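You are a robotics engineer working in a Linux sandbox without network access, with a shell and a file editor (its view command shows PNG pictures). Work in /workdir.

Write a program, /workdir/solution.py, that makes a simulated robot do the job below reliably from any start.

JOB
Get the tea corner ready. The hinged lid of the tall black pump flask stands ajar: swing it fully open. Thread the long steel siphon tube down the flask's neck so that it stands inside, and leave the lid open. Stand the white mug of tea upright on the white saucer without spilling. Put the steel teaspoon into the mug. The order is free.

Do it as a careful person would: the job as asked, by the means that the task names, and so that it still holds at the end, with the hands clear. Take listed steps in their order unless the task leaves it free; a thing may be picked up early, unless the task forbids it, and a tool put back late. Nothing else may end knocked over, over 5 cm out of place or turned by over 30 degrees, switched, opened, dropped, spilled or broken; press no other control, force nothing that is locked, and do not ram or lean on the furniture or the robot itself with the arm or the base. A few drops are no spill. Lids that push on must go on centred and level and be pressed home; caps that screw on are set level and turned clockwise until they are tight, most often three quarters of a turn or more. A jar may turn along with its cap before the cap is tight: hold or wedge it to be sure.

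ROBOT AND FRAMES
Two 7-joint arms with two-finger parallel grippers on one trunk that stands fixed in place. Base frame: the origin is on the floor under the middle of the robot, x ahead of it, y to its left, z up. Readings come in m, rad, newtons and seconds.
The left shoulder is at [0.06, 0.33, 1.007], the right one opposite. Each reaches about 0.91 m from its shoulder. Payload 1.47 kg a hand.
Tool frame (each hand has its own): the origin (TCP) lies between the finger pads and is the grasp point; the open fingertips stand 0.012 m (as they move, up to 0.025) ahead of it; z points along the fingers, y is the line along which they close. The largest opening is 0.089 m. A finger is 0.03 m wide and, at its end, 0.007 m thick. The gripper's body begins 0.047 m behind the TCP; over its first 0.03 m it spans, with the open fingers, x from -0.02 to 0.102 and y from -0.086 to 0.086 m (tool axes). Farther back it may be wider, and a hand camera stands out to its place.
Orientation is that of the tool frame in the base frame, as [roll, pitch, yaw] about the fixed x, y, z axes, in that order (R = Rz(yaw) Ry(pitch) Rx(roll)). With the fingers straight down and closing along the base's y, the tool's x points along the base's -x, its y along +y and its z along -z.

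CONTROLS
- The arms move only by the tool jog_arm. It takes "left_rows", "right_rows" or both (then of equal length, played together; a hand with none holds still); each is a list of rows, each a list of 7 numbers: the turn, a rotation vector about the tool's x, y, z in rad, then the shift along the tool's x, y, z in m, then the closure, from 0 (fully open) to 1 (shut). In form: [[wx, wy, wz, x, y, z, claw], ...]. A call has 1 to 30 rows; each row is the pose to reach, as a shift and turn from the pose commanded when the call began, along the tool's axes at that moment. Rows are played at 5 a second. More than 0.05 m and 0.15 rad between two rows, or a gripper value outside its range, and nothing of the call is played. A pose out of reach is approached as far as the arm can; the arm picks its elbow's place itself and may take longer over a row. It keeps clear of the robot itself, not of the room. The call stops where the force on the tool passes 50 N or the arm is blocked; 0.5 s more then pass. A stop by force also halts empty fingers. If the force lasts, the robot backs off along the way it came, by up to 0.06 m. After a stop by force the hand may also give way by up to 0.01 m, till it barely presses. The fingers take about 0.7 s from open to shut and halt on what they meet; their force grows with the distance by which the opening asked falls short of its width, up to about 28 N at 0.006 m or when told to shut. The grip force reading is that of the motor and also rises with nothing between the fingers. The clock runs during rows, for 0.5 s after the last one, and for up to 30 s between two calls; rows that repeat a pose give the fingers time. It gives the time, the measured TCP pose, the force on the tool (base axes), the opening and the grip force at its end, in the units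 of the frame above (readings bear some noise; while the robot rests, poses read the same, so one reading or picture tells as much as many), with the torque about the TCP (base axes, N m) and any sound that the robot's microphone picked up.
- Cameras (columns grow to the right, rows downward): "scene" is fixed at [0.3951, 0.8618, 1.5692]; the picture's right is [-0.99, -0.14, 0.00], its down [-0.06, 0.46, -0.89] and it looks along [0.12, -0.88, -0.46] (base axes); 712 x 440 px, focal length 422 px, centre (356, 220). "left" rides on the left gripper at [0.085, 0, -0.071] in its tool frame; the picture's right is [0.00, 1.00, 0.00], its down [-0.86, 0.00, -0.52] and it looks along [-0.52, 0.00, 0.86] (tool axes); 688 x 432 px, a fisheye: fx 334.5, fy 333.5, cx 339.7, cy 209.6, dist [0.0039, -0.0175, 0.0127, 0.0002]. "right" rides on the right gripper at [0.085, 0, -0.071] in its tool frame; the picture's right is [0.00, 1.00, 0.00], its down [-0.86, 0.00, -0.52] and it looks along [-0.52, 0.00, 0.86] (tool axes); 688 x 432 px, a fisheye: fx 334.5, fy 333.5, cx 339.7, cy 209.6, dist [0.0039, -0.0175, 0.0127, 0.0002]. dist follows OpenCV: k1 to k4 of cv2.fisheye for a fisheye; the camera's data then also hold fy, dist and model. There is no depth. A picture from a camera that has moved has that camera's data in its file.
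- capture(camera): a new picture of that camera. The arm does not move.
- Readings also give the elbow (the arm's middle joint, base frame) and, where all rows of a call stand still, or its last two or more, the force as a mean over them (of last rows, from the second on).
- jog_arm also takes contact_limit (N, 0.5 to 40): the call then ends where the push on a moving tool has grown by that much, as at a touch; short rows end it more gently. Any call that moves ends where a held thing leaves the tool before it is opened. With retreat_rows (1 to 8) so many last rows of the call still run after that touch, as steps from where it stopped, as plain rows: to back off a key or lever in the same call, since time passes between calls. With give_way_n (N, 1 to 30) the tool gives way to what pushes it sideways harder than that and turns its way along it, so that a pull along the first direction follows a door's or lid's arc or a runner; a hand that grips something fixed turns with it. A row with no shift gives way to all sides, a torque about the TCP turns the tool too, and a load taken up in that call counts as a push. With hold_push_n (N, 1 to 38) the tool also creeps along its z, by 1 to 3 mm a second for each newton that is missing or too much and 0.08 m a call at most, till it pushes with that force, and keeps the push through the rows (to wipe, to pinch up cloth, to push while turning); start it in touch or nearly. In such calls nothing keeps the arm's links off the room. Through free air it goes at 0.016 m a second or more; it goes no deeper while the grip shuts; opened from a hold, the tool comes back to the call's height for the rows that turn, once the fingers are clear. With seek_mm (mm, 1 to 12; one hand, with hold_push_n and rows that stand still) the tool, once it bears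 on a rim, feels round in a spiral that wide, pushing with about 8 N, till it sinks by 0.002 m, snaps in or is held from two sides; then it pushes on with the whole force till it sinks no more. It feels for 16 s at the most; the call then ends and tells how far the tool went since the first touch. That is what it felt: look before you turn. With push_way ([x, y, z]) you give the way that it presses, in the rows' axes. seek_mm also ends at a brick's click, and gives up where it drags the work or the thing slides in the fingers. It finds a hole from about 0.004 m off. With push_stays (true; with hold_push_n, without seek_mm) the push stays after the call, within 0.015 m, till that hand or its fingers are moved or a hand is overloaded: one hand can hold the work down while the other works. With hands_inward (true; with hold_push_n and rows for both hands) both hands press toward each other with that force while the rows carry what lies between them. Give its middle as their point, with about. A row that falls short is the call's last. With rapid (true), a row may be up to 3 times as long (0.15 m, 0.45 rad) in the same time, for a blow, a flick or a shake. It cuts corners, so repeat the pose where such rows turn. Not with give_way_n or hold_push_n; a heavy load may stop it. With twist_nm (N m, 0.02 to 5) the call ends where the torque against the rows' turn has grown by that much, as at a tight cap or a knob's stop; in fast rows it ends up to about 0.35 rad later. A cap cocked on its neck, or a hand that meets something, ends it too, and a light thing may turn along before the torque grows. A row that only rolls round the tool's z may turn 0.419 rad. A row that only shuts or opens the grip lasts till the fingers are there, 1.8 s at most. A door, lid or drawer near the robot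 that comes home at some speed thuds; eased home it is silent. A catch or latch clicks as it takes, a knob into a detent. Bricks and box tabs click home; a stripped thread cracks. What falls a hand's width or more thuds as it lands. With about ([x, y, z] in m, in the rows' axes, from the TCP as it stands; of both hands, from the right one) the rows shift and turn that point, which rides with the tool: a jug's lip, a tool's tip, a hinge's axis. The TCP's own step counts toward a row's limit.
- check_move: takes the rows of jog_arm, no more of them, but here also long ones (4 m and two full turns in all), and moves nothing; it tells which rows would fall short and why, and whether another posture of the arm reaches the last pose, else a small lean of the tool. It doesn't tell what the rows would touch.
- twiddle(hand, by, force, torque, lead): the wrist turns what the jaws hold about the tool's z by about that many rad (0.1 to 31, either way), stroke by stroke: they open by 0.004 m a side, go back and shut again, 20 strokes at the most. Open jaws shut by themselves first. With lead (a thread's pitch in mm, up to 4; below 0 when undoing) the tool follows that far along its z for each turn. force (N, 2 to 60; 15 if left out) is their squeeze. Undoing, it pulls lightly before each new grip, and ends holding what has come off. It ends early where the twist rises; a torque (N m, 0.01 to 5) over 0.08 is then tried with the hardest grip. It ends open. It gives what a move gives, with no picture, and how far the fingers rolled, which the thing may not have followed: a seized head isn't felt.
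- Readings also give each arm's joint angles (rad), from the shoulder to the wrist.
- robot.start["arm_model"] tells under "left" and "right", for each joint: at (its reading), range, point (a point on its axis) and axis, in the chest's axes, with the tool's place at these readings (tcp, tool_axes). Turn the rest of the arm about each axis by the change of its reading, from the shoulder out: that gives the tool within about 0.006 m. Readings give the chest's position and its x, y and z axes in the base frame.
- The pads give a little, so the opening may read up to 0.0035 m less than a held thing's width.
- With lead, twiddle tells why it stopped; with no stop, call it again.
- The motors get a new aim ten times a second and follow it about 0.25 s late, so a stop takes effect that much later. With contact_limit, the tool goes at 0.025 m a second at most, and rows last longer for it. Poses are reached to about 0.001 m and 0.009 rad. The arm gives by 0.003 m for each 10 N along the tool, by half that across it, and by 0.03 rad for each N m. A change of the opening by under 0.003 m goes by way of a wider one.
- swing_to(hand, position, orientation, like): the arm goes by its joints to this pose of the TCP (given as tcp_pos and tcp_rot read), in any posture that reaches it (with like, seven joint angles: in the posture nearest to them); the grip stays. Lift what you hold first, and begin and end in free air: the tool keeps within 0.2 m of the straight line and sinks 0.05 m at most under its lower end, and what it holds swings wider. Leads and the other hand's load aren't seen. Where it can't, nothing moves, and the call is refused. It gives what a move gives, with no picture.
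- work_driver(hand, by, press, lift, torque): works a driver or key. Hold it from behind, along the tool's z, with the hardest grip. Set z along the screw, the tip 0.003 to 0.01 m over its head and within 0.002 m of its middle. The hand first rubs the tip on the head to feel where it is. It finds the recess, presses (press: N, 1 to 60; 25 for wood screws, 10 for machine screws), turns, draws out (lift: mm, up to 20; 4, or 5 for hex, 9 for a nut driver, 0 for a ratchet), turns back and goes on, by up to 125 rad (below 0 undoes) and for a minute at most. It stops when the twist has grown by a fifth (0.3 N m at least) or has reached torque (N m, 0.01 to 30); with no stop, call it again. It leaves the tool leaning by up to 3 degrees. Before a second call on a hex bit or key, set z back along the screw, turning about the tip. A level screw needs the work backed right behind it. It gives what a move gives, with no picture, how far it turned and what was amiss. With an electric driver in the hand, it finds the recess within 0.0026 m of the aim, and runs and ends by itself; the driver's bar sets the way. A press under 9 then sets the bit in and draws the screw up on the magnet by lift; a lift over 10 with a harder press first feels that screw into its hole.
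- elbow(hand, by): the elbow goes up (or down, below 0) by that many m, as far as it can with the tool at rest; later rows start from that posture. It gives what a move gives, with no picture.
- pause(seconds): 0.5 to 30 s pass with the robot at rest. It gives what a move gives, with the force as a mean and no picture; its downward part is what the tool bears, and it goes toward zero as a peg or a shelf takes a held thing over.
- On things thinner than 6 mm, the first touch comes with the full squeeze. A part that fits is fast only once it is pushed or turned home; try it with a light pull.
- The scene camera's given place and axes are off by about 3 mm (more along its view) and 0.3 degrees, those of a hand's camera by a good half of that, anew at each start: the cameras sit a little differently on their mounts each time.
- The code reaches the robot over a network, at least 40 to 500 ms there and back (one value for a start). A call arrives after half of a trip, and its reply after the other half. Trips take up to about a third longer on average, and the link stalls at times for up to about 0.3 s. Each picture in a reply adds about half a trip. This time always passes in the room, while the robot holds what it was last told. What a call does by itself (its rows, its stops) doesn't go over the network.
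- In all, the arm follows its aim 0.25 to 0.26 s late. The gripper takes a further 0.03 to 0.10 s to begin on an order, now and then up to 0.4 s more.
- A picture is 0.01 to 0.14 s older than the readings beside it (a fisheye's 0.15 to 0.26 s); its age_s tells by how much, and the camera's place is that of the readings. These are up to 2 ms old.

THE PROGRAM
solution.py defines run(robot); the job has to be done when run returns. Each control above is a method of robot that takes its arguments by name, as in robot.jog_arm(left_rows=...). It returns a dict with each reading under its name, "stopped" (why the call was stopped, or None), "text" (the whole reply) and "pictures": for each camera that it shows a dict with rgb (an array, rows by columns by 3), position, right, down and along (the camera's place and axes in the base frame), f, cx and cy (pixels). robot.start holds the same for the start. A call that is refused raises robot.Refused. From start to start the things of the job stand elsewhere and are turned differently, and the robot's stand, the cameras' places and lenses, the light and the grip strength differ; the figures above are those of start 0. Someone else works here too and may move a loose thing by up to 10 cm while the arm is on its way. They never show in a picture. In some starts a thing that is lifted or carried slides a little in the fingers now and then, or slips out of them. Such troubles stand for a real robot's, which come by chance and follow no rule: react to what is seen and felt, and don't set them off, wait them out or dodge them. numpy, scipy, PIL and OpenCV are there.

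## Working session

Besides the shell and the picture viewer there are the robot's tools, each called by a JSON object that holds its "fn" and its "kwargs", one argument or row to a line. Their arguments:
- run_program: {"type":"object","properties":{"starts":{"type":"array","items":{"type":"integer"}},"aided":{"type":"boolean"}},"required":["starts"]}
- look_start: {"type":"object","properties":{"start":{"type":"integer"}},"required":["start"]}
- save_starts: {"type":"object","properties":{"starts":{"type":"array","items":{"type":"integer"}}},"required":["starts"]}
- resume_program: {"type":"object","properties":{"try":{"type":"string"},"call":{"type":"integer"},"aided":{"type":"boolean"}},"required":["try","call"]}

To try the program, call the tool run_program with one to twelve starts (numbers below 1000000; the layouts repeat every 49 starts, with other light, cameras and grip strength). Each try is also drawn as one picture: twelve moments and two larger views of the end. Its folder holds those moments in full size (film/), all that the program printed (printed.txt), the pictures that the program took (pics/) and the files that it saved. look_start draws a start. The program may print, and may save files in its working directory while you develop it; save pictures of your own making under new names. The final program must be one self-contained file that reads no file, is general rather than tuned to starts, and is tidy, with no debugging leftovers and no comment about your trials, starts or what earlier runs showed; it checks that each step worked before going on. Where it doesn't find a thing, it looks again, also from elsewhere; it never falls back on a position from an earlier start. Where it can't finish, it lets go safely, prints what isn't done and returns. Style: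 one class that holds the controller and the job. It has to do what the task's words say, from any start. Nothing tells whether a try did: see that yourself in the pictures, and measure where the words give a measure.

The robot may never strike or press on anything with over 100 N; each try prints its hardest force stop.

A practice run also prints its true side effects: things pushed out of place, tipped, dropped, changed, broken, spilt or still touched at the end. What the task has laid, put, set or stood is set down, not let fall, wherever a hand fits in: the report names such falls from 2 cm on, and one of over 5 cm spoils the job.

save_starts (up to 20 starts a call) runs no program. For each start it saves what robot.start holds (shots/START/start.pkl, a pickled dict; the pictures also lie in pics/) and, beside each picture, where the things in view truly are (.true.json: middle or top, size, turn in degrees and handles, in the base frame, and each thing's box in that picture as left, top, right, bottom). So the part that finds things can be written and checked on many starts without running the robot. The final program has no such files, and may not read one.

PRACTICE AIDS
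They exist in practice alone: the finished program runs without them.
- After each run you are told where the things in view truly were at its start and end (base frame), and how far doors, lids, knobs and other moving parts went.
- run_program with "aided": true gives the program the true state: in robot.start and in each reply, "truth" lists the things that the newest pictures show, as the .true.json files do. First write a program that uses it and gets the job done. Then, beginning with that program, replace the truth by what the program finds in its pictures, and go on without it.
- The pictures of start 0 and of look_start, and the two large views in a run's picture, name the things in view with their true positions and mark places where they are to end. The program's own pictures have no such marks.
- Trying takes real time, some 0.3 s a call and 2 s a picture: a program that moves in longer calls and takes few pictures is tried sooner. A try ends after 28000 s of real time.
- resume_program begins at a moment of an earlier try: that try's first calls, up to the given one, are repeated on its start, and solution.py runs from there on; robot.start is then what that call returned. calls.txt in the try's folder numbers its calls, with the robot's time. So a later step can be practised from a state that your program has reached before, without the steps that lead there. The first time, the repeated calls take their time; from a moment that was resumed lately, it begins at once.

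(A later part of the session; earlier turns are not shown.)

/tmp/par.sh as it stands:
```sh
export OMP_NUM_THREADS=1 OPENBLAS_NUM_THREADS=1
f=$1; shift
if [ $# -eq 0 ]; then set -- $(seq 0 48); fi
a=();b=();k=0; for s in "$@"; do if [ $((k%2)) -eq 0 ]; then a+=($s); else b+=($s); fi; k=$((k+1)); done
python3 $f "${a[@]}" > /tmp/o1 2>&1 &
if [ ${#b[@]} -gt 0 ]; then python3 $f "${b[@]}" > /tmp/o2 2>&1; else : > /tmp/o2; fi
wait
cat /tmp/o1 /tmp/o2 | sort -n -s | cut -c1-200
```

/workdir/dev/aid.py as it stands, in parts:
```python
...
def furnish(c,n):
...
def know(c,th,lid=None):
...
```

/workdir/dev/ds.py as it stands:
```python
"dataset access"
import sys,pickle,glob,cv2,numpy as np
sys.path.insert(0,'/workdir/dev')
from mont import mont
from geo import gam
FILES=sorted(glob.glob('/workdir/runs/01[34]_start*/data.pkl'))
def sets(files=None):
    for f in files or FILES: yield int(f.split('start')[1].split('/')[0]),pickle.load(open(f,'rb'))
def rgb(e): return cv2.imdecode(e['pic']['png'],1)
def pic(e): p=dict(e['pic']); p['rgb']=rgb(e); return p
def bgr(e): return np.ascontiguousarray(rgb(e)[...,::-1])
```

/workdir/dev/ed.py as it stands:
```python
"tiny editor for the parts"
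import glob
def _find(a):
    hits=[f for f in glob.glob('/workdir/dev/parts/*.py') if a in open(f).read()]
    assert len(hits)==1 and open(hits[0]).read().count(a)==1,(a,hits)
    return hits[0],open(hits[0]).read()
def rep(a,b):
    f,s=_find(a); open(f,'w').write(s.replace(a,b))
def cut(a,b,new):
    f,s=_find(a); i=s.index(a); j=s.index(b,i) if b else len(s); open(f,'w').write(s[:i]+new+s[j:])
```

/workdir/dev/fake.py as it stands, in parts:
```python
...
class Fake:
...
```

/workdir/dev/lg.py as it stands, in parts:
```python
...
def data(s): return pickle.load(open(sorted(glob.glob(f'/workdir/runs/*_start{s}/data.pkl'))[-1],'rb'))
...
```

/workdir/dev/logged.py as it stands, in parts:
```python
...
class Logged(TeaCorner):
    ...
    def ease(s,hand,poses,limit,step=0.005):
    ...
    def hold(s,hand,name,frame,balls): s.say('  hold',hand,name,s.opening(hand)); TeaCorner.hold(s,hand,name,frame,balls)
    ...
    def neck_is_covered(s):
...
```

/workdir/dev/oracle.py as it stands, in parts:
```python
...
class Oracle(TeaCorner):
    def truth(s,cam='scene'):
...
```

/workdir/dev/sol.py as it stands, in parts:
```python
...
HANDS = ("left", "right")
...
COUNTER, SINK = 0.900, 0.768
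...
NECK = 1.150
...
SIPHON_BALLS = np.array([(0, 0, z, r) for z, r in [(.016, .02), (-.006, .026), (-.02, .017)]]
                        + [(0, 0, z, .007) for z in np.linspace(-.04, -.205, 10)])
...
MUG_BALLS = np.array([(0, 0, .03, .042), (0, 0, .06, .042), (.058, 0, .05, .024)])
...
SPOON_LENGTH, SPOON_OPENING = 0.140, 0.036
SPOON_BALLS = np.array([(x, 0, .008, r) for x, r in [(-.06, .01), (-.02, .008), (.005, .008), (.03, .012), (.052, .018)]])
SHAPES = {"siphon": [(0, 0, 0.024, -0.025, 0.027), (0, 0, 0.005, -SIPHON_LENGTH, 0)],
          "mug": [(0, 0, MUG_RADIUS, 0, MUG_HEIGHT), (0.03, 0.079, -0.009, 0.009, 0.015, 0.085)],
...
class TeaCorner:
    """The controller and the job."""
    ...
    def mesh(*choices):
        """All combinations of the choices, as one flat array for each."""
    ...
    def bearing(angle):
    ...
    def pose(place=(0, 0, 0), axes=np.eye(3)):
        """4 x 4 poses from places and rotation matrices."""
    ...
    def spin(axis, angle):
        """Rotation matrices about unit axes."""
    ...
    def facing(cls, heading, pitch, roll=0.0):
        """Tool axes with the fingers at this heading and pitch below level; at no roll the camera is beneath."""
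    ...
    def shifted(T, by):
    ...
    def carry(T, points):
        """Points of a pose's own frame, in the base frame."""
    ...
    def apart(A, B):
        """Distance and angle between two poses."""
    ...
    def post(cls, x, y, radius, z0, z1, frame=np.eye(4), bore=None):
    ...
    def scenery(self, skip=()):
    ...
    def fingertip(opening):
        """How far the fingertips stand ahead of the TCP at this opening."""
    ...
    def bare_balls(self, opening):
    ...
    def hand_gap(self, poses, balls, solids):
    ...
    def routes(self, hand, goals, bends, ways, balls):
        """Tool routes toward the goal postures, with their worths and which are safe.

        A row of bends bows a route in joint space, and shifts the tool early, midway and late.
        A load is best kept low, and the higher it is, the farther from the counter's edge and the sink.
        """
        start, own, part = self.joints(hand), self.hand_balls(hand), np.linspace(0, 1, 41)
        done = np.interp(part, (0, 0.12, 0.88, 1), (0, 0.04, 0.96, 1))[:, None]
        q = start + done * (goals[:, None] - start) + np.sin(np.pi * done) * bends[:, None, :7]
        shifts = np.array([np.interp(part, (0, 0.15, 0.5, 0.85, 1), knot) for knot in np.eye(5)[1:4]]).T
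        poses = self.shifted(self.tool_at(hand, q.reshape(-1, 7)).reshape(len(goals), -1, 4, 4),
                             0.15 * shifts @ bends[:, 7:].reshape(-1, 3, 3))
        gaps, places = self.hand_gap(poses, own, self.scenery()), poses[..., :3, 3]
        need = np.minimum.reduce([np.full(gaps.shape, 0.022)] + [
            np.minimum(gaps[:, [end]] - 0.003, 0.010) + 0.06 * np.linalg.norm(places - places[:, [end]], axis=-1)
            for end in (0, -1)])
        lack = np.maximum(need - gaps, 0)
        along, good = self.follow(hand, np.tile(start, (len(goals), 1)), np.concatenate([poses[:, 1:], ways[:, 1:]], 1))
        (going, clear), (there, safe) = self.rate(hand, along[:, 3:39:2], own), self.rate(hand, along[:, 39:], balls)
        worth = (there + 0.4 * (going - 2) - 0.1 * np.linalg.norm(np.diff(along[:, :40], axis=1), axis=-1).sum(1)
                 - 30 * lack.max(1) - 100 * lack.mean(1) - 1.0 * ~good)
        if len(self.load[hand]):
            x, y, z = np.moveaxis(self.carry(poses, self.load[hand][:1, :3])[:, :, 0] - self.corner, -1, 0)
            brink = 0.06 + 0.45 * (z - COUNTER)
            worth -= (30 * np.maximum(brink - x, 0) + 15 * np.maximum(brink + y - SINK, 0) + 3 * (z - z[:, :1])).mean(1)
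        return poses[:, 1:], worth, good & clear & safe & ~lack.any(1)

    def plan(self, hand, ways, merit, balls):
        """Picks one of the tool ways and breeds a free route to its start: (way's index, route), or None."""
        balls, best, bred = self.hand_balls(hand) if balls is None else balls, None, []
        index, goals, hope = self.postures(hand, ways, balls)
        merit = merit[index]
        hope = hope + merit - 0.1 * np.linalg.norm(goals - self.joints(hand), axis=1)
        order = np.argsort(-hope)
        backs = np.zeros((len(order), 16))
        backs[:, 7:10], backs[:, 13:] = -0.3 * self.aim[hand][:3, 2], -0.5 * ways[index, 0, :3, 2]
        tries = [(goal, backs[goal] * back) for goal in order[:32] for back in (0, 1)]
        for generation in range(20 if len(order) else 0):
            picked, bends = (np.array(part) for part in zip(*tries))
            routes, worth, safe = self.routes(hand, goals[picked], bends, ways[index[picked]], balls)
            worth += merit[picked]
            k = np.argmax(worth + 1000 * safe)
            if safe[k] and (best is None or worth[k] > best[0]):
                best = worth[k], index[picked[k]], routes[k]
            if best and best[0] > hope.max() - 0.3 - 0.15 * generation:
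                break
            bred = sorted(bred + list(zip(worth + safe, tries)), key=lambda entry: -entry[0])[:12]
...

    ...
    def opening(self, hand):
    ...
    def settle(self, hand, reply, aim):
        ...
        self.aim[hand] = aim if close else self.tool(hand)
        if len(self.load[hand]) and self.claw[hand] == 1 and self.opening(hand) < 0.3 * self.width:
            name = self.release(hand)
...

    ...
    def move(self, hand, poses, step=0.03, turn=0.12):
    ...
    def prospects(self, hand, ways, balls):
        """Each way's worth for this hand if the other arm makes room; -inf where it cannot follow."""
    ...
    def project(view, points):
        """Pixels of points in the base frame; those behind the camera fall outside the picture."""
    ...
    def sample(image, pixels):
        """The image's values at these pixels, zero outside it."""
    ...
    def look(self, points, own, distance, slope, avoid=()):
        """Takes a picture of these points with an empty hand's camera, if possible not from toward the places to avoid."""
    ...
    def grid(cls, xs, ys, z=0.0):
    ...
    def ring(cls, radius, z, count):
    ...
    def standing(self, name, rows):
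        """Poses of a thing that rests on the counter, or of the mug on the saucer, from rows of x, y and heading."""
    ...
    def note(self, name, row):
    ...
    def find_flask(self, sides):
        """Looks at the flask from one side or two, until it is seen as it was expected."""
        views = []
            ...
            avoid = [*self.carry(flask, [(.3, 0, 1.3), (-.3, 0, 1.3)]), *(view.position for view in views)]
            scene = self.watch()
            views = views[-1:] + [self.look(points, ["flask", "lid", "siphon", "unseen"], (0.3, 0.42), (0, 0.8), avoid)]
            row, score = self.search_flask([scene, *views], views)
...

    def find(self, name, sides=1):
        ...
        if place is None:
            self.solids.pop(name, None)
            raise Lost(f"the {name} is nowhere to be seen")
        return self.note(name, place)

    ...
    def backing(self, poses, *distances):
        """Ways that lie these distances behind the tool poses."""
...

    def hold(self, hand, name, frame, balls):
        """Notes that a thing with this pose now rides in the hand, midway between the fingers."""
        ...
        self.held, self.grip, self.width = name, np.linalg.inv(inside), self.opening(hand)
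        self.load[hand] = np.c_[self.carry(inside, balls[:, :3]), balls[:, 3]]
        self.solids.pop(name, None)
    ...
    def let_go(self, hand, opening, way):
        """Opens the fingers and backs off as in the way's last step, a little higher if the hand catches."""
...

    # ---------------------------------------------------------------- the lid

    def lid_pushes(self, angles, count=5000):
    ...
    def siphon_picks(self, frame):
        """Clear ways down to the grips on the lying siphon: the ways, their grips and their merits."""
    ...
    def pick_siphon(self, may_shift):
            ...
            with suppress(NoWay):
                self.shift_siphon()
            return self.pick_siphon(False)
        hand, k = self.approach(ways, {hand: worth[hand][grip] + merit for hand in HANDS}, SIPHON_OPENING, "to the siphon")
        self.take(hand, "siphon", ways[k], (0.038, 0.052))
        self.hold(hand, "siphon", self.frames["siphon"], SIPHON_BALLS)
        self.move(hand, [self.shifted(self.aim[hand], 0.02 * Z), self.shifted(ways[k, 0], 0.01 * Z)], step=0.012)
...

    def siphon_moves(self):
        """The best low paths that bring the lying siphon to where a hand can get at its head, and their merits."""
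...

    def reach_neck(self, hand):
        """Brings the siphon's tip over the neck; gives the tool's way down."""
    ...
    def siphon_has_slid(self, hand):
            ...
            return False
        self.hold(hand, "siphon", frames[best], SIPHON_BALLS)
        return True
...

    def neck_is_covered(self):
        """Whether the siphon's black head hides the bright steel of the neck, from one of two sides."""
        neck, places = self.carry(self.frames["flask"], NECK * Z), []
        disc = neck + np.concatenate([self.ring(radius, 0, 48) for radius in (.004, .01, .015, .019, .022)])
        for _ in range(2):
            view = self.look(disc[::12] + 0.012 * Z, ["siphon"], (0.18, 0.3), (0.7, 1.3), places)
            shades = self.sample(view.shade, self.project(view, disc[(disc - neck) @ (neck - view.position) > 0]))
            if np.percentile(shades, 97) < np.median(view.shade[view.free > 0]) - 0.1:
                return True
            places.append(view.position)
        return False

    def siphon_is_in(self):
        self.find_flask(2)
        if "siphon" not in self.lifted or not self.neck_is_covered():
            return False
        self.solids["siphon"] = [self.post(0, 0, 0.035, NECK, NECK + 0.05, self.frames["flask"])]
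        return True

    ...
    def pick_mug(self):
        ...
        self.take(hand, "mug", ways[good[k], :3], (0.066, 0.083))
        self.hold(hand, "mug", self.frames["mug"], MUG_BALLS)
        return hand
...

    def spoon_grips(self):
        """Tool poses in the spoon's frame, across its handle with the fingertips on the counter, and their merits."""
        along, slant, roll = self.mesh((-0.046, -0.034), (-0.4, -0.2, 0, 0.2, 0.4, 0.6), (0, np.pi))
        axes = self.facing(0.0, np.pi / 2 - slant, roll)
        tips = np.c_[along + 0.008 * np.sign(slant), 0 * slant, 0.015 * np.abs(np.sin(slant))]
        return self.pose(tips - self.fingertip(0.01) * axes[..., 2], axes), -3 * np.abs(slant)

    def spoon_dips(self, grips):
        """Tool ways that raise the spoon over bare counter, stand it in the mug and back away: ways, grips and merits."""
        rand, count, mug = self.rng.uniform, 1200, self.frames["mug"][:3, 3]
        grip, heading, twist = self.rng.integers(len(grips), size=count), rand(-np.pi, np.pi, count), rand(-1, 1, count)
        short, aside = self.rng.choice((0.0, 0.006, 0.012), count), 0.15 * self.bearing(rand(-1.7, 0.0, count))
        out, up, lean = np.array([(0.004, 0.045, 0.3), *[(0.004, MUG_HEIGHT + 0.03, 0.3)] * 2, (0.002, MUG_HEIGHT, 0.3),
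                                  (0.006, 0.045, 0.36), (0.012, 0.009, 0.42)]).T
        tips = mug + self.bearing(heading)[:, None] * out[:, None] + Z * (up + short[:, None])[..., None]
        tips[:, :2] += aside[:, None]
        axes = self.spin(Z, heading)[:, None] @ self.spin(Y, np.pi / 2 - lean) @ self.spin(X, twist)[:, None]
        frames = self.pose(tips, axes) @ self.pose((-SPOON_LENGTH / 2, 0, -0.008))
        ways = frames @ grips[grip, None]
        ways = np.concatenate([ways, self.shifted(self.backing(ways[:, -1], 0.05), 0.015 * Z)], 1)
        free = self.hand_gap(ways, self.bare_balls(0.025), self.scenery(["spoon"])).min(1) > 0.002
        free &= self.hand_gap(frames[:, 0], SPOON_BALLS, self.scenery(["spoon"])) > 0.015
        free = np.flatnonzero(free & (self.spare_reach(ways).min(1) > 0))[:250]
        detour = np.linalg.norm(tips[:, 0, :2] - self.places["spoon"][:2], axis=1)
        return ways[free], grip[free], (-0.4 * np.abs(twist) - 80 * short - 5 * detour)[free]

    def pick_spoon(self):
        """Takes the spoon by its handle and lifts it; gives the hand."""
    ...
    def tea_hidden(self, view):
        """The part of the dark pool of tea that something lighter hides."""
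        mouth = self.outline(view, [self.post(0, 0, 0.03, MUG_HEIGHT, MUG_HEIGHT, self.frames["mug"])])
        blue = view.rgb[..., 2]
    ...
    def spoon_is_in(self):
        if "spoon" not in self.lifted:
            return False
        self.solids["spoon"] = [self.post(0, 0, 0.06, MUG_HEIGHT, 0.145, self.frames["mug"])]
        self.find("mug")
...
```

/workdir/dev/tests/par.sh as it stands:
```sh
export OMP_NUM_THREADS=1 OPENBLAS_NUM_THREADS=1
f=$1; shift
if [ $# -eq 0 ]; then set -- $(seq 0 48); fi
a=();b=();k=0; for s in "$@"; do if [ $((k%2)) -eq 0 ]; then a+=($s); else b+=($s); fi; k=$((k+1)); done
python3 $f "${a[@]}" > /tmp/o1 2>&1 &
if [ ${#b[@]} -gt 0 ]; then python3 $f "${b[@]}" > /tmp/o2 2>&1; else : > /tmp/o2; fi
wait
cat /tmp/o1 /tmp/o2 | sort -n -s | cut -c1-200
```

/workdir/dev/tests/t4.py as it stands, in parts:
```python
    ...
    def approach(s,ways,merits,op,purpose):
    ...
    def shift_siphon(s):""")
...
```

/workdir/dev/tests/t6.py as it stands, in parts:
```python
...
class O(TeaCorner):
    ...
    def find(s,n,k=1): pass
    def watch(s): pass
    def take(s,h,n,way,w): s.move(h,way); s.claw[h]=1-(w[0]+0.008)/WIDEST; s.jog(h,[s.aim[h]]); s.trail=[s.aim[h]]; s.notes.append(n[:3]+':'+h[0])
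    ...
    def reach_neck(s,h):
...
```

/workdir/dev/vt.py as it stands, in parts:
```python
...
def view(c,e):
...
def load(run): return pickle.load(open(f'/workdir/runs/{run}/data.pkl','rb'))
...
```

View /workdir/view/m.png

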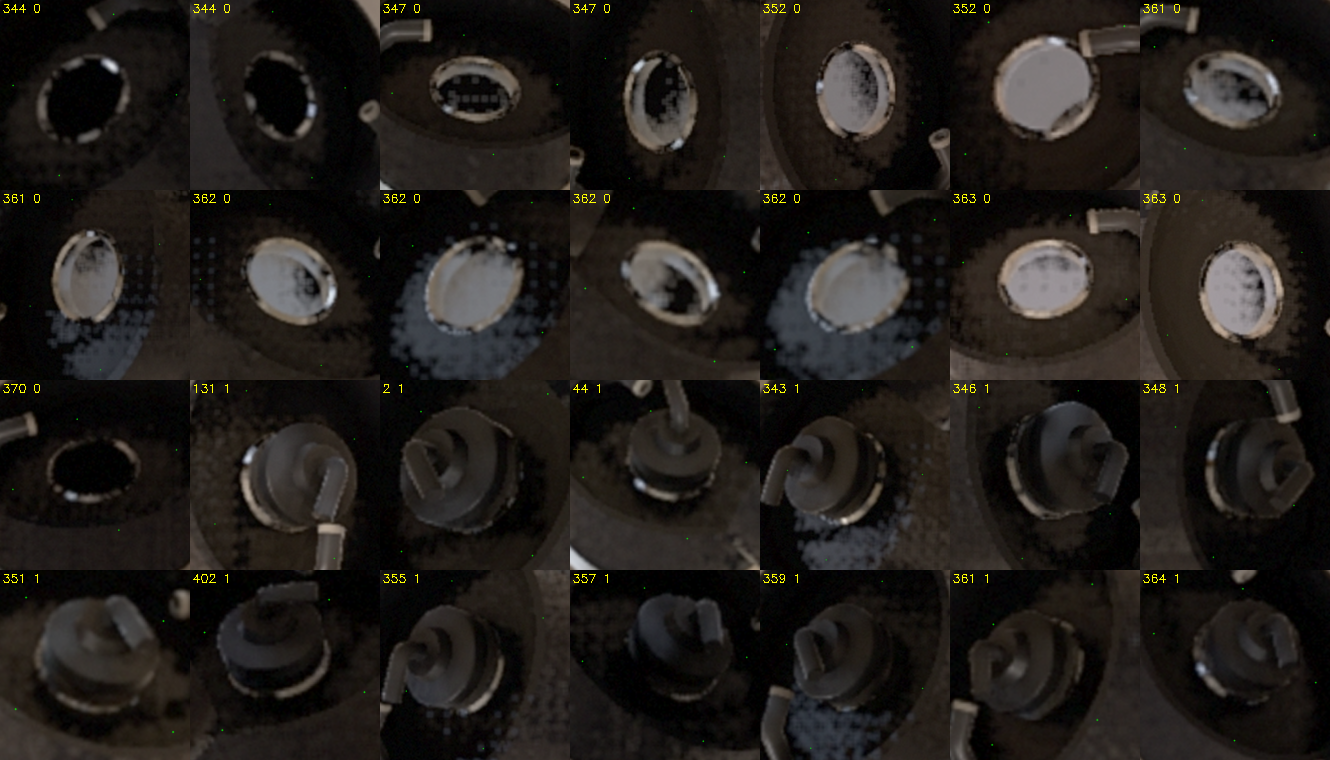

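```bash
cd /workdir; cat > /tmp/neck2.py <<'E'
from vt import *
np.set_printoptions(precision=2,suppress=True,linewidth=200)
S=pickle.load(open('/tmp/neck.pkl','rb')); F=[]
for run,i,y,st,e in S:
    c=TeaCorner(NS(start=st)); v=view(c,e); neck=c.carry(c.frames['flask'],NECK*Z)
    disc = neck + np.concatenate([c.ring(radius, 0, 48) for radius in (.004, .01, .015, .019, .022)])
    sh=c.sample(v.shade, c.project(v, disc[(disc - neck) @ (neck - v.position) > 0])); old=np.percentile(sh,97)-np.median(v.shade[v.free>0])
    away=neck-v.position; a=np.arctan2(away[1],away[0]); el=np.arctan2(-away[2],np.hypot(*away[:2]))
    off=c.grid(np.linspace(-.006,.006,13),np.linspace(-.006,.006,13)).reshape(-1,1,1,3)
    f=[old]
    for span in (1.0,1.3):
      arc=c.bearing(a+np.linspace(-span,span,25))
      s=c.sample(v.shade,c.project(v,neck+off+np.array([.0165,.0225,.028])[:,None,None]*arc))
      ridge=np.minimum(s[:,1]-s[:,0],s[:,1]-s[:,2]); step=s[:,1]-s[:,2]
      f+=[np.median(ridge,1).max(),np.median(step,1).max(),np.percentile(step,30,axis=1).max()]
    F.append([y,el]+f)
F=np.array(F); print(F[F[:,0]==0][:,1:]); C=F[F[:,0]==1][:,1:]; print(np.sort(C,0)[-5:])
E
dev/py /tmp/neck2.py
```

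```text
[[ 0.86  0.13  0.87  0.87  0.75  1.01  1.01  0.75]
 [ 0.74  0.07  1.19  1.19  0.98  1.19  1.19  1.03]
 [ 0.77  0.26  0.44  1.44  1.19  0.48  1.35  1.15]
 [ 0.75  0.42  0.29  1.68  1.6   0.21  1.62  1.53]
 [ 0.87  0.22  0.14  1.31  1.21  0.11  1.36  1.22]
 [ 1.14  0.49  0.13  1.89  1.77  0.12  1.86  1.72]
 [ 0.8   0.57  0.17  1.66  1.49  0.23  1.66  1.08]
 [ 0.77  0.5   0.1   1.97  1.89  0.07  1.9   1.7 ]
 [ 0.84  0.47  0.05  1.55  1.48  0.02  1.58  1.5 ]
 [ 0.82  0.57  0.1   1.18  0.92  0.13  1.14  0.83]
 [ 0.73  0.37  0.23  1.91  1.67  0.18  1.82  1.59]
 [ 0.83  0.46  0.05  1.16  0.91  0.1   1.04  0.85]
 [ 0.92  0.3   0.15  1.53  1.46  0.14  1.52  1.45]
 [ 0.92  0.25  0.36  1.41  1.18  0.24  1.32  1.15]
 [ 0.75 -0.22  0.62  0.62  0.39  0.73  0.73  0.48]]
[[ 0.86 -0.5   0.07  0.26  0.12  0.07  0.25  0.12]
 [ 0.87 -0.49  0.1   0.27  0.13  0.08  0.26  0.12]
 [ 0.88 -0.45  0.1   0.3   0.14  0.09  0.26  0.13]
 [ 0.89 -0.21  0.12  0.31  0.14  0.1   0.27  0.15]
 [ 0.99 -0.15  0.15  0.35  0.28  0.1   0.38  0.3 ]]
```

```bash
cd /workdir; cat > /tmp/w0.py <<'E'
from vt import *
import glob,collections
C=collections.Counter()
for f in sorted(glob.glob('/workdir/runs/02*/data.pkl')+glob.glob('/workdir/runs/018*/data.pkl')):
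    run=f.split('/')[-2]; d=pickle.load(open(f,'rb')); L=d['log']
    for k,(n,kw,r) in enumerate(L):
        h='left' if 'left_rows' in kw else 'right'
        if kw[h+'_rows'][-1][6]==1 and r[h+'_opening']<0.0036:
            C[r[h+'_opening']]+=1
            if 0.0008<r[h+'_opening']<0.0026: print(run,r['time_s'],r[h+'_opening'],r[h+'_tcp_pos'],[ (t['centre'],t['tilt']) for t in r.get('truth') or [] if t['name']=='teaspoon'],r['stopped'])
print(sorted(C.items()))
E
dev/py /tmp/w0.py; dev/lg 018_start349 | grep -A6 'hold.*spoon'; dev/lg 023_start372 | grep -A3 'hold.*spoon'
```

```text
018_start349 285.4 0.0023 [0.3764, 0.1754, 1.157] [([0.37, 0.17, 1.11], 102)] None
023_start372 287.1 0.0023 [0.5981, 0.0876, 0.9488] [([0.552, 0.083, 0.927], 86)] None
[(0.0, 138), (0.0001, 39), (0.0002, 43), (0.0003, 9), (0.0004, 22), (0.0023, 2), (0.003, 8), (0.0032, 8)]
 275 114 hold left spoon 0.0094
 286 119 !! Trouble: the spoon slipped out of the fingers.
 293 123 #45 find<spoon_is_in mug 1 [-1.8 0.7 3] like 0.68 gap 0.30 
 296 125 #46 tea 0.106
 296 125 == place_spoon True
 299 128 #48 find<mug saucer 1 [0.5 1.9 0] like 1.42 gap 0.64 
 302 131 #50 find<mug mug 1 [4.5 0.0 -1] like 0.71 gap 0.34 
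 286 106 hold left spoon 0.0092
 289 108 !! Trouble: the spoon slipped out of the fingers.
 297 112 #42 find<spoon_is_in mug 1 [0.2 -2.2 -0] like 0.83 gap 0.31 
 300 114 #43 tea 0.000
--
 339 129 hold left spoon 0.0032
 376 142 #54 find<spoon_is_in mug 1 [-0.9 -2.0 -0] like 0.90 gap 0.38 
 380 144 #55 tea 0.137
 380 144 == place_spoon True
```

```bash
cd /workdir; cp -r dev/parts dev/old/parts_ctx7; cat > /tmp/e1.py <<'E'
from ed import *
rep('''self.opening(hand) < 0.3 * self.width:''','''self.opening(hand) < max(self.width - 0.03, 0.001):''')
# brink over all balls, inward seeds
rep('''            x, y, z = np.moveaxis(self.carry(poses, self.load[hand][:1, :3])[:, :, 0] - self.corner, -1, 0)
            brink = 0.06 + 0.45 * (z - COUNTER)
            worth -= (30 * np.maximum(brink - x, 0) + 15 * np.maximum(brink + y - SINK, 0) + 3 * (z - z[:, :1])).mean(1)
''','''            x, y, z = np.moveaxis(self.carry(poses, self.load[hand][:, :3]) - self.corner, -1, 0)
            x, y, z = x.min(2), y.max(2), z.max(2) - COUNTER
            brink = 0.08 + 0.4 * z
            worth -= (40 * np.maximum(brink - x, 0) + 15 * np.maximum(brink + y - SINK, 0) + 3 * (z - z[:, :1])).mean(1)
''')
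rep('''        tries = [(goal, backs[goal] * back) for goal in order[:32] for back in (0, 1)]
''','''        tries = [(goal, backs[goal] * back) for goal in order[:32] for back in (0, 1)]
        if len(self.load[hand]):
            tries += [(goal, np.r_[np.zeros(7), early * X, early / 2 * X, 0, 0, 0]) for goal in order[:32] for early in (0.4, 0.8)]
''')
rep('''            self.solids.pop(name, None)
            raise Lost''','''            self.solids.pop(name, None)
            self.places.pop(name, None)
            raise Lost''')
cut('''    def neck_is_covered(self):''','''        self.solids["siphon"] = [self.post(0, 0, 0.035''','''    def neck_is_covered(self):
        """Whether the siphon's dark head hides the far side of the neck's steel ring, from one of two sides."""
        neck, ring, places = self.carry(self.frames["flask"], NECK * Z), self.ring(1, 0, 60), []
        middles = neck + self.grid(*[np.linspace(-0.006, 0.006, 13)] * 2).reshape(-1, 1, 3)
        for _ in range(2):
            view = self.look(neck + self.ring(0.022, 0.012, 12), ["siphon"], (0.18, 0.3), (0.7, 1.0), places)
            far = ring[ring @ (neck - view.position) > 0.05]
            steel, well = (self.sample(view.shade, self.project(view, middles + radius * far)) for radius in (.0225, .028))
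            if np.median(steel - well, 1).max() < 0.45:
                return True
            places.append(view.position)
        return False

    def siphon_is_in(self):
        self.find_flask(2)
        if not self.left_at("siphon", "flask") or not self.neck_is_covered():
            return False
''')
rep('''        if "spoon" not in self.lifted:
            return False
''','''        if not self.left_at("spoon", "mug"):
            return False
''')
rep('''    # ---------------------------------------------------------------- the lid
''','''    def left_at(self, name, target):
        """Whether a thing has been lifted and is not known to lie anywhere else than at the target."""
        return name in self.lifted and (name not in self.places or self.apart(self.frames[name], self.frames[target], 2)[0] < 0.09)

    # ---------------------------------------------------------------- shifting a thing that is hard to get at

    def low_paths(self, name, others, worth):
        """The best low paths that bring a lying thing into the open, by the worth of their ends, and their merits."""
        frame, balls, rand, count, part = self.frames[name], BALLS[name], self.rng.uniform, 600, np.linspace(0, 1, 7)
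        middle, turns = self.carry(frame, balls[:, :3]).mean(0), rand(-1, 1, count) * rand(0, np.pi, count)
        shifts = np.c_[self.corner[:2] + rand((0.05, 0.1), (0.3, 0.6), (count, 2)) - middle[:2], np.zeros(count)]
        paths = self.pose(middle + shifts[:, None] * part[:, None], self.spin(Z, turns[:, None] * part))
        paths = paths @ self.pose(-middle) @ frame
        gaps = self.hand_gap(paths, balls, others)
        free = gaps[:, 1:].min(1) > np.minimum(gaps[:, 0], 0.005)
        free &= self.hand_gap(paths[:, -1], balls, self.scenery(["counter", name])) > 0.02
        free &= self.carry(paths[:, -1], balls[:, :3])[..., 0].min(1) > self.corner[0] + 0.07
        merit = (np.array([worth(path[-1]) for path in paths[free]])
                 - 3 * np.linalg.norm(shifts[free], axis=1) - 0.2 * np.abs(turns[free]))
        best = np.argsort(-merit)[:16]
        return paths[free][best], merit[best]

    def pinches(self, name):
        """Tool poses with the fingertips down on both sides of a lying thing's shaft, and their merits."""
        along, aside, slant, lean, roll = self.mesh(np.linspace(0, 1, 6), (-0.006, 0, 0.006), np.linspace(-0.9, 0.9, 7),
                                                    (-0.3, 0, 0.3), (0, np.pi))
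        first, last = self.carry(self.frames[name], SHAFTS[name])
        points, axes = first + along[:, None] * (last - first), self.spin(X, lean) @ self.facing(0.0, np.pi / 2 - slant, roll)
        corner = np.maximum(COUNTER + 0.0015 + 0.02 * np.abs(lean) - points[:, 2], -0.011)
        tips = np.c_[0.015 * np.cos(slant) * np.sign(slant), aside, corner + 0.015 * np.abs(np.sin(slant))]
        level = self.pose(points, self.spin(Z, np.arctan2(last[1] - first[1], last[0] - first[0])))
        merit = -150 * corner * np.cos(slant) - 0.5 * along - 60 * np.abs(aside) - np.abs(slant) - np.abs(lean)
        deep = corner < -0.001
        return (level @ self.pose(tips - self.fingertip(0.01) * axes[..., 2], axes))[deep], merit[deep]

    def shift(self, name, worth):
        """Takes a lying thing by its shaft and lays it where a hand can get a proper grip."""
        balls, others = self.bare_balls(PINCH_OPENING), self.scenery(["counter", name, "spoon"])
        (tools, grip_merit), (paths, merit) = self.pinches(name), self.low_paths(name, others, worth)
        free = self.hand_gap(self.backing(tools, 0.08, 0.03, 0.0), balls, others).min(1) > 0.002
        tools = (paths[:, None] @ np.linalg.inv(self.frames[name]) @ tools[free, None]).reshape(-1, *paths.shape[1:])
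        lifts = np.outer(np.minimum(0.005 + 0.008 * np.arange(paths.shape[1]), 0.02), Z)
        ways = np.concatenate([self.backing(tools[:, 0], 0.08, 0.03, 0.0), self.shifted(tools, lifts),
                               self.backing(tools[:, -1], 0.0, 0.07)], 1)
        room = self.hand_gap(ways, balls, others).min(1)
        merit = (merit[:, None] + grip_merit[free]).ravel() + np.minimum(room, 0.02) / 0.01
        good = np.array([k for k in np.argsort(-merit) if room[k] > 0.002][:300], int)
        hand, k = self.approach(ways[good], dict.fromkeys(HANDS, merit[good]), PINCH_OPENING, f"to shift the {name}")
        way = ways[good[k]]
        self.take(hand, name, way[:3], (0.001, 0.014))
        self.hold(hand, name, self.frames[name])
        self.move(hand, way[3:-2], step=0.012, turn=0.06)
        self.ease(hand, way[-2:-1], 3, step=0.004)
        self.let_go(hand, PINCH_OPENING, way)

    # ---------------------------------------------------------------- the lid
''')
cut('''    def siphon_moves(self):''','''    def reach_neck(self, hand):''','')
rep('''                self.shift_siphon()
''','''                self.shift("siphon", lambda frame: np.sum(self.siphon_picks(frame)[2]) / 40 - frame[1, 2])
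''')
rep('''    def hold(self, hand, name, frame, balls):''','''    def hold(self, hand, name, frame):''')
rep('''np.c_[self.carry(inside, balls[:, :3]), balls[:, 3]]''','''np.c_[self.carry(inside, BALLS[name][:, :3]), BALLS[name][:, 3]]''')
rep('''        self.hold(hand, "siphon", self.frames["siphon"], SIPHON_BALLS)''','''        self.hold(hand, "siphon", self.frames["siphon"])''')
rep('''frames[best], SIPHON_BALLS)''','''frames[best])''')
rep('''self.frames["mug"], MUG_BALLS)''','''self.frames["mug"])''')
rep('''SHAPES = {"siphon"''','''BALLS = {"siphon": SIPHON_BALLS, "mug": MUG_BALLS, "spoon": SPOON_BALLS}
# The stretches along which the long things can be pinched, from the heavy end on.
SHAFTS = {"siphon": [(0, 0, -.05), (0, 0, -.19)], "spoon": [(.008, 0, .011), (-.047, 0, .002)]}
PINCH_OPENING = 0.028
SHAPES = {"siphon"''')
cut('''    def left_at(self, name, target):''','''    # ---------------------------------------------------------------- shifting''','''    def left_at(self, name, target):
        """Whether a thing has been lifted and is not known to lie anywhere else than at the target."""
        there = self.frames[target][:2, 3]
        return name in self.lifted and np.linalg.norm(self.places.get(name, there)[:2] - there) < 0.09

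''')
cut('''    def spoon_grips(self):''','''    def spoon_dips(self, grips):''','''    def spoon_grips(self):
        """Tool poses in the spoon's frame, across its handle with the fingertips on the counter, and their merits."""
        along, slant, roll = self.mesh((-0.045, -0.036, -0.027), (-0.4, -0.2, 0, 0.2, 0.4, 0.6), (0, np.pi))
        axes = self.facing(0.0, np.pi / 2 - slant, roll)
        tips = np.c_[along + 0.008 * np.sign(slant), 0 * slant, 0.015 * np.abs(np.sin(slant))]
        return self.pose(tips - self.fingertip(0.01) * axes[..., 2], axes), 55 * (along + 0.027) - 3 * np.abs(slant)

    def spoon_picks(self, frame):
        """Clear ways down to the grips on the lying spoon, also askew: the ways, their grips and their merits."""
        grips, merit = self.spoon_grips()
        grip, skew = self.mesh(np.arange(len(grips)), (0.0, 0.25, -0.25, 0.5, -0.5))
        pivots = self.pose(self.carry(grips[grip], [self.fingertip(0.01) * Z])[:, 0])
        frames = frame @ pivots @ self.pose(axes=self.spin(Z, skew)) @ np.linalg.inv(pivots)
        ways = self.shifted(self.backing(frames @ grips[grip], 0.055, 0.0, 0.0), np.outer((0.02, 0.02, -0.003), Z))
        others = self.scenery(["counter", "spoon"])
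        room = self.hand_gap(ways, self.bare_balls(SPOON_OPENING), others).min(1)
        free = (room > 0.003) & ((self.hand_gap(frames, SPOON_BALLS, others) > 0) | (skew == 0))
        return ways[free], grip[free], (merit[grip] + np.minimum(room, 0.015) / 0.015 - 2 * np.abs(skew))[free]

''')
rep('''(-0.4 * np.abs(twist) - 80 * short - 5 * detour)''','''(-0.4 * np.abs(twist) - 60 * short - 5 * detour)''')
rep('''self.rng.uniform, 1200, self.frames["mug"]''','''self.rng.uniform, 1800, self.frames["mug"]''')
rep('''min(1) > 0))[:250]''','''min(1) > 0))[:360]''')
cut('''    def pick_spoon(self):''','''        self.watch()
        ways, _, merit = self.spoon_dips''','''    def pick_spoon(self, may_shift):
        """Takes the spoon by its handle, in a grip with which it can be stood in the mug; gives the hand."""
        self.find("spoon")
        grips, balls = self.spoon_grips()[0], self.bare_balls(SPOON_OPENING)
        (ways, grip, merit), (dips, used, value) = self.spoon_picks(self.frames["spoon"]), self.spoon_dips(grips)
        worth = {hand: np.full(len(grips), -np.inf) for hand in HANDS}
        for hand in HANDS:
            np.maximum.at(worth[hand], used, value + self.prospects(hand, dips, balls))
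        try:
            hand, k = self.approach(ways, {hand: worth[hand][grip] + merit for hand in HANDS}, SPOON_OPENING, "to the spoon")
        except NoWay:
            if not may_shift:
                raise
            self.shift("spoon", lambda frame: len(self.spoon_picks(frame)[0]) / 100)
            return self.pick_spoon(False)
        self.take(hand, "spoon", ways[k], (0.001, 0.02))
        self.hold(hand, "spoon", self.aim[hand] @ np.linalg.inv(grips[grip[k]]))
        self.move(hand, [self.shifted(self.aim[hand], 0.015 * Z)], step=0.008)
        return hand

    def place_spoon(self):
        self.find("mug")
        hand = self.pick_spoon(True)
''')
E
dev/py /tmp/e1.py; python3 dev/build.py
sed -i 's/def hold(s,hand,name,frame,balls): s.say(.  hold.,hand,name,s.opening(hand)); TeaCorner.hold(s,hand,name,frame,balls)/def hold(s,hand,name,frame): s.say("  hold",chain(),hand,name,s.opening(hand),np.round(s.aim[hand][:3,3]-s.corner,2)); TeaCorner.hold(s,hand,name,frame)/' dev/logged.py; grep -n 'def hold' dev/logged.py; cat dev/fake.py dev/tests/t6.py dev/tests/t4.py
```

```text
32:    def hold(s,hand,name,frame): s.say("  hold",chain(),hand,name,s.opening(hand),np.round(s.aim[hand][:3,3]-s.corner,2)); TeaCorner.hold(s,hand,name,frame)
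"kinematic stand-in for the robot"
from aid import *
from geo import load
class Fake:
    class Refused(Exception): pass
    def __init__(s,n):
        s.start=load(n); s.now=dict(s.start); s.m=TeaCorner(s); s.calls=0; s.rows=0; s.trail=[]
    def jog_arm(s,**kw):
        now=dict(s.now); now['stopped']=None; s.calls+=1
        for h in HANDS:
            rows=kw.get(h+'_rows')
            if rows is None: continue
            rows=np.array(rows); s.rows+=len(rows); s.m.now=s.now
            q=s.m.joints(h); T=s.m.tool_at(h,q[None])[0]
            T0=s.m.tool(h)
            way=np.array([T0@s.m.pose(r[3:6],Rotation.from_rotvec(r[:3]).as_matrix()) for r in rows])
            al,good=s.m.follow(h,q[None],way[None]); q=al[0,-1]; T=s.m.tool_at(h,q[None])[0]
            now[h+'_joint angles']=q.tolist(); now[h+'_tcp_pos']=T[:3,3].tolist(); now[h+'_tcp_rot']=Rotation.from_matrix(T[:3,:3]).as_euler('xyz').tolist()
            now[h+'_opening']=WIDEST*(1-rows[-1,6]); s.trail.append((h,al[0]))
        now['time_s']=s.now['time_s']+0.2*len(kw.get("left_rows") or kw.get("right_rows"))+0.8
        s.now=now; return now
"siphon routes: how far from the edge when high"
import sys; sys.path.insert(0,'/workdir/dev')
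from fake import *
class O(TeaCorner):
    def confirm(s,h): pass
    def find(s,n,k=1): pass
    def watch(s): pass
    def take(s,h,n,way,w): s.move(h,way); s.claw[h]=1-(w[0]+0.008)/WIDEST; s.jog(h,[s.aim[h]]); s.trail=[s.aim[h]]; s.notes.append(n[:3]+':'+h[0])
    def swing_lid(s):
        h,way,o,goal=s.reach_lid(); s.move(h,way); s.notes.append('lid:%s%.0f/%.0f'%(h[0],o*1000,np.degrees(goal))); s.lid=min(goal,LID_OPEN); s.solids['lid']=s.build(LID,s.hinge(s.lid))
    def reach_neck(s,h):
        w=TeaCorner.reach_neck(s,h); P=np.array(s.trail)[:,:3,3]-s.corner; high=P[:,2]>1.15
        s.notes.append('r%.0f rows %d high %d xmin %.2f risky %d'%(1000*list(RISES)[11-len(w)],len(P),high.sum(),P[high,0].min(),(P[:,0]<0.03+0.35*(P[:,2]-.9)).sum())); s.notes.append("end %.2f"%P[-1,0]); return w
for s in [int(a) for a in sys.argv[1:]] or range(49):
    f=Fake(s%49); c=O(f); c.rng=np.random.default_rng(s//49); c.notes=[]; furnish(c,s%49); th=truth(s%49); know(c,th); t0=time.time(); line="%2d %4d "%(s%49,np.degrees(lidframe(th)[2]))
    try:
        while c.lid<LID_OPEN-0.01: c.swing_lid()
        c.thread_siphon()
    except Trouble as e: line+=str(e)
    print(line,*c.notes,'%.0fs'%(time.time()-t0),flush=True)
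import sys; src=open('/tmp/t3.py').read()
src=src.replace("    def shift_siphon(s):","""    def siphon_moves(s):
        r=TeaCorner.siphon_moves(s); print('moves',len(r[1]),r[1][:3]); return r
    def approach(s,ways,merits,op,purpose):
        print(purpose,len(ways),[np.isfinite(s.prospects(h,ways,s.bare_balls(op))).sum() for h in HANDS]); return TeaCorner.approach(s,ways,merits,op,purpose)
    def shift_siphon(s):""")
exec(src)
```

```bash
cd /workdir; cat > dev/tests/t7.py <<'E'
"spoon: id<49 as laid out; 49..97 moved <=10cm; 98.. dropped anywhere near the saucer / carry zone. prints exposure near the edge"
import sys; sys.path.insert(0,'/workdir/dev')
from fake import *
class O(TeaCorner):
    def confirm(s,h): pass
    def check(s,n,h): pass
    def find(s,n,k=1): pass
    def watch(s): pass
    def ease(s,h,poses,limit,step=.005): s.move(h,poses); return 0.002
    def take(s,h,n,way,w): s.move(h,way); s.claw[h]=1-(w[0]+0.008)/WIDEST; s.jog(h,[s.aim[h]]); s.trail=[s.aim[h]]; s.notes.append(h[0])
    def shift(s,n,w): s.notes.append('SHIFT'); TeaCorner.shift(s,n,w); s.notes.append(str(np.round(s.places[n]-s.corner,2)))
    def let_go(s,h,o,way):
        P=np.array(s.trail)@np.linalg.inv(s.grip); c=P[:,:3,3]-s.corner; out=np.linalg.norm(P[:,:2,3]-s.places['mug'][:2],axis=1)>0.04
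        risk=1/(1+np.exp((c[:,0]-0.02-0.3*(c[:,2]-.9))/0.015))
        s.notes.append('along %.0f short %.0f rows %d risk %.1f'%(1000*s.carry(s.grip,s.fingertip(.01)*Z)[0],1000*(s.carry(P[-1],[.07,0,.008])[2]-.915),len(P),(risk*out).sum())); TeaCorner.let_go(s,h,o,way)
for s in [int(a) for a in sys.argv[1:]] or range(49):
    f=Fake(s%49); c=O(f); c.notes=[]; furnish(c,s%49); th=truth(s%49); know(c,th,LID_OPEN); del c.solids['siphon']; rng=np.random.default_rng(s); line='%2d'%s
    c.note('mug',np.r_[c.places['saucer'][:2],c.places['mug'][2]]); p=c.places['spoon']; t0=time.time()
    while s>=49:
        a=rng.uniform(-3.14,3.14); row=p+np.r_[rng.uniform(.03,.1)*np.array([np.cos(a),np.sin(a)]),0]
        if s>=98: row=c.corner+np.r_[rng.uniform((.02,.3),(.36,.74)),a]
        g=c.hand_gap(c.standing('spoon',row[None]),SPOON_BALLS,c.scenery(['counter','spoon']))[0]
        if g>0 and (s<98 or g<0.025) and row[0]>c.corner[0]+.01: c.note('spoon',row); break
    line+=' '+str(np.round(c.places['spoon']-c.corner,2))
    try: c.place_spoon()
    except Trouble as e: line+=' FAIL '+str(e)[-16:]
    print(line,*c.notes,'%.0fs'%(time.time()-t0),flush=True)
E
time bash /tmp/par.sh dev/tests/t7.py | awk '{$1=$1};1'
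```

```text
0 [0.19 0.54 0. ] r along -36 short 6 rows 81 risk 0.0 3s
1 [0.19 0.54 0. ] l along -36 short 6 rows 47 risk 1.5 3s
2 [0.19 0.54 0. ] r along -45 short 0 rows 64 risk 0.0 3s
3 [ 0.13 0.54 -0.16] l along -27 short 12 rows 60 risk 1.8 2s
4 [0.21 0.45 1.75] l along -36 short 6 rows 54 risk 0.2 3s
5 [0.19 0.54 0. ] l along -27 short 12 rows 65 risk 0.0 2s
6 [0.19 0.54 0. ] l along -36 short 6 rows 41 risk 0.7 3s
7 [0.26 0.43 1.75] l along -35 short 6 rows 46 risk 0.0 3s
8 [ 0.17 0.54 -3.05] r along -27 short 12 rows 41 risk 0.0 3s
9 [ 0.28 0.4 -2.81] r along -35 short 6 rows 55 risk 0.3 3s
10 [ 0.21 0.53 -1.48] l along -27 short 12 rows 54 risk 0.1 2s
11 [0.19 0.54 0. ] r along -45 short 0 rows 55 risk 0.0 3s
12 [0.28 0.42 2.91] l along -35 short 6 rows 43 risk 0.0 3s
13 [0.16 0.52 0. ] l along -27 short 12 rows 55 risk 0.2 2s
14 [ 0.11 0.53 -0.09] l along -27 short 12 rows 56 risk 0.1 3s
15 [0.19 0.54 0. ] l along -27 short 12 rows 59 risk 0.0 2s
16 [0.19 0.54 0. ] l along -27 short 12 rows 54 risk 0.1 2s
17 [0.24 0.44 0.05] l along -27 short 12 rows 53 risk 0.1 2s
18 [0.23 0.56 1.55] l along -36 short 6 rows 44 risk 0.5 3s
19 [0.19 0.54 0. ] l along -27 short 12 rows 49 risk 0.1 2s
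20 [0.17 0.54 0.03] l along -37 short 0 rows 55 risk 0.0 3s
21 [0.21 0.52 0.02] r along -45 short 0 rows 66 risk 0.0 3s
22 [0.04 0.38 1.95] l along -27 short 12 rows 53 risk 1.3 3s
23 [ 0.17 0.52 -0.05] r along -27 short 12 rows 72 risk 0.0 3s
24 [ 0.06 0.54 -0.35] l along -27 short 12 rows 58 risk 1.3 3s
25 [0.08 0.54 3.07] l along -37 short 0 rows 42 risk 0.1 3s
26 [0.19 0.54 0. ] r along -27 short 12 rows 53 risk 0.0 2s
27 [ 0.21 0.52 -0.12] l along -27 short 12 rows 55 risk 0.0 2s
28 [0.19 0.54 0. ] l along -27 short 12 rows 42 risk 0.1 2s
29 [ 0.2 0.56 -3.11] r along -35 short 6 rows 50 risk 0.0 3s
30 [ 0.01 0.63 -1.57] r along -44 short 0 rows 60 risk 5.0 4s
31 [ 0.05 0.47 -1.85] r along -27 short 12 rows 94 risk 0.6 3s
32 [0.09 0.52 3.09] l along -45 short 0 rows 53 risk 0.1 3s
33 [0.07 0.38 1.62] r along -36 short 6 rows 54 risk 0.4 4s
34 [ 0.2 0.52 -3.12] l along -36 short 6 rows 43 risk 0.1 2s
35 [0.24 0.51 1.34] l along -36 short 6 rows 40 risk 0.2 3s
36 [ 0.23 0.37 -1.47] l along -36 short 6 rows 88 risk 0.4 3s
37 [0.01 0.47 1.69] l along -27 short 12 rows 47 risk 4.3 2s
38 [ 0.26 0.52 -1.82] l along -35 short 6 rows 87 risk 0.5 3s
39 [0.19 0.54 0. ] l along -27 short 12 rows 58 risk 0.0 2s
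40 [ 0.26 0.57 -1.5 ] l along -36 short 6 rows 51 risk 0.0 3s
41 [0.22 0.5 0.73] l along -27 short 12 rows 45 risk 0.1 3s
42 [ 0.16 0.54 -3.12] r along -27 short 12 rows 54 risk 0.0 3s
43 [0.04 0.41 1.15] r along -27 short 12 rows 70 risk 0.7 3s
44 [0.02 0.48 1.41] l along -44 short -0 rows 51 risk 3.7 4s
45 [ 0.2 0.53 -0.07] r along -35 short 6 rows 75 risk 0.0 3s
46 [ 0.23 0.49 -2.67] l along -44 short 0 rows 39 risk 0.0 3s
47 [0.19 0.54 0. ] l along -36 short 6 rows 44 risk 0.4 3s
48 [ 0.21 0.43 -1.5 ] l along -27 short 12 rows 55 risk 0.0 3s
real	1m11.910s
user	2m9.239s
sys	0m5.808s
```

```bash
cd /workdir; time bash /tmp/par.sh dev/tests/t7.py $(seq 49 196) > /tmp/t7.out; wc -l < /tmp/t7.out;  grep -c SHIFT /tmp/t7.out; grep -E 'SHIFT|FAIL|Error|line' /tmp/t7.out | awk '{$1=$1};1' | cut -c1-120
```

```text
148
35
50 [0.17 0.63 0. ] SHIFT l along 23 short -7 rows 11 risk 0.0 [0.17 0.55 0.12] l along -27 short 12 rows 43 risk 1.5 9s
61 [0.34 0.36 2.91] SHIFT l along -1 short -7 rows 11 risk 0.0 [0.3 0.42 2.87] l along -35 short 6 rows 50 risk 0.0 7s
63 [ 0.2 0.56 -0.09] SHIFT l along 23 short -7 rows 9 risk 0.0 [ 0.17 0.53 -0.2 ] l along -27 short 12 rows 48 risk 0.1 
64 [0.13 0.56 0. ] SHIFT l along 23 short -8 rows 9 risk 0.0 [0.15 0.51 0.06] l along -35 short 6 rows 44 risk 0.1 7s
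69 [0.23 0.57 0.03] SHIFT l along 22 short -7 rows 15 risk 0.0 [ 0.2 0.48 -0.07] l along -45 short 0 rows 55 risk 0.0 8s
98 [0.2 0.61 0.41] SHIFT l along 23 short -7 rows 9 risk 0.0 [0.2 0.58 0.38] l along -45 short 0 rows 57 risk 0.0 11s
105 [0.21 0.62 0.7 ] SHIFT r along 22 short -8 rows 9 risk 0.0 [0.22 0.6 0.63] l along -27 short 12 rows 47 risk 0.0 10s
111 [0.31 0.5 2.23] SHIFT l along -4 short -7 rows 21 risk 0.0 [0.24 0.56 1.38] l along -36 short 6 rows 42 risk 0.2 9s
112 [ 0.29 0.31 -2.41] FAIL shift the spoon SHIFT 5s
116 [0.16 0.32 2.69] SHIFT r along 23 short -7 rows 21 risk 0.0 [0.13 0.26 1.94] r along -36 short 6 rows 91 risk 0.7 9s
122 [0.28 0.33 2.03] SHIFT r along 23 short -6 rows 15 risk 0.0 [0.22 0.28 1.41] r along -36 short 6 rows 71 risk 0.1 9s
124 [0.26 0.52 3.07] SHIFT r along 23 short -7 rows 33 risk 0.0 [0.22 0.54 1.29] r along -27 short 12 rows 55 risk 0.0 1
126 [ 0.36 0.65 -3.01] SHIFT l along 23 short -7 rows 33 risk 0.0 [ 0.12 0.49 -2.83] l along -27 short 12 rows 39 risk 0
135 [ 0.1 0.57 -0.11] SHIFT l along 23 short -7 rows 15 risk 0.0 [ 0.15 0.51 -0.06] l along -36 short 6 rows 46 risk 1.0
136 [ 0.2 0.37 -2.04] SHIFT l along 6 short -5 rows 15 risk 0.0 [ 0.14 0.41 -1.57] l along -27 short 12 rows 56 risk 3.2
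138 [0.3 0.5 1.23] SHIFT l along -17 short -6 rows 15 risk 0.0 [0.19 0.53 0.84] l along -27 short 12 rows 38 risk 0.4 6s
140 [0.26 0.4 1.05] SHIFT l along 23 short -8 rows 15 risk 0.0 [0.16 0.41 1.32] l along -27 short 12 rows 42 risk 0.0 7s
145 [0.32 0.39 0.63] FAIL shift the spoon SHIFT 2s
146 [ 0.34 0.45 -2.61] SHIFT r along -6 short -7 rows 21 risk 0.0 [ 0.15 0.36 -2.56] r along -36 short 6 rows 52 risk 0.
148 [ 0.17 0.68 -1.31] SHIFT l along 23 short -7 rows 15 risk 0.0 [ 0.23 0.6 -1.39] l along -27 short 12 rows 55 risk 0.
150 [0.3 0.35 1.17] SHIFT l along 23 short -6 rows 15 risk 0.0 [0.23 0.38 0.7 ] l along -27 short 12 rows 44 risk 1.0 8s
154 [0.34 0.37 0.81] FAIL shift the spoon SHIFT 2s
155 [0.03 0.68 1.49] FAIL shift the spoon SHIFT 1s
159 [ 0.18 0.55 -2.13] SHIFT r along 23 short -8 rows 15 risk 0.0 [ 0.16 0.47 -2.03] r along -36 short 6 rows 44 risk 0.
160 [0.14 0.58 0.34] SHIFT r along 23 short -8 rows 11 risk 0.0 [0.17 0.52 0.21] r along -27 short 12 rows 71 risk 0.1 5
161 [0.31 0.49 1.52] SHIFT r along 20 short -6 rows 15 risk 0.0 [0.24 0.53 1.49] l along -27 short 12 rows 38 risk 0.0 7
163 [0.31 0.49 2.53] SHIFT l along -4 short -7 rows 15 risk 0.0 [0.25 0.43 2.58] l along -35 short 6 rows 48 risk 0.0 9s
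170 [ 0.3 0.42 -2.57] FAIL shift the spoon SHIFT 2s
172 [ 0.16 0.55 -0.16] SHIFT l along 23 short -7 rows 10 risk 0.0 [ 0.14 0.5 -0.12] l along -45 short 0 rows 56 risk 0.0
173 [0.34 0.61 1.21] SHIFT l along 23 short -6 rows 21 risk 0.0 [0.21 0.52 1.38] l along -45 short 0 rows 38 risk 0.0 6s
174 [0.33 0.48 2.64] SHIFT r along -1 short -7 rows 15 risk 0.0 [0.2 0.48 2.37] r along -35 short 6 rows 55 risk 0.0 5s
175 [ 0.06 0.57 -1.11] SHIFT l along 23 short -7 rows 15 risk 0.4 [ 0.12 0.5 -0.8 ] l along -27 short 12 rows 87 risk 0.
179 [0.35 0.36 2.63] SHIFT r along -6 short -7 rows 21 risk 0.0 [0.2 0.29 1.6 ] r along -36 short 6 rows 55 risk 0.0 6s
188 [ 0.3 0.57 -2.54] SHIFT r along -4 short -7 rows 15 risk 0.0 [ 0.25 0.58 -1.99] l along -45 short 0 rows 46 risk 0.0
189 [0.35 0.43 0.63] FAIL shift the spoon SHIFT 1s
real	5m17.275s
user	9m34.016s
sys	0m24.326s
```

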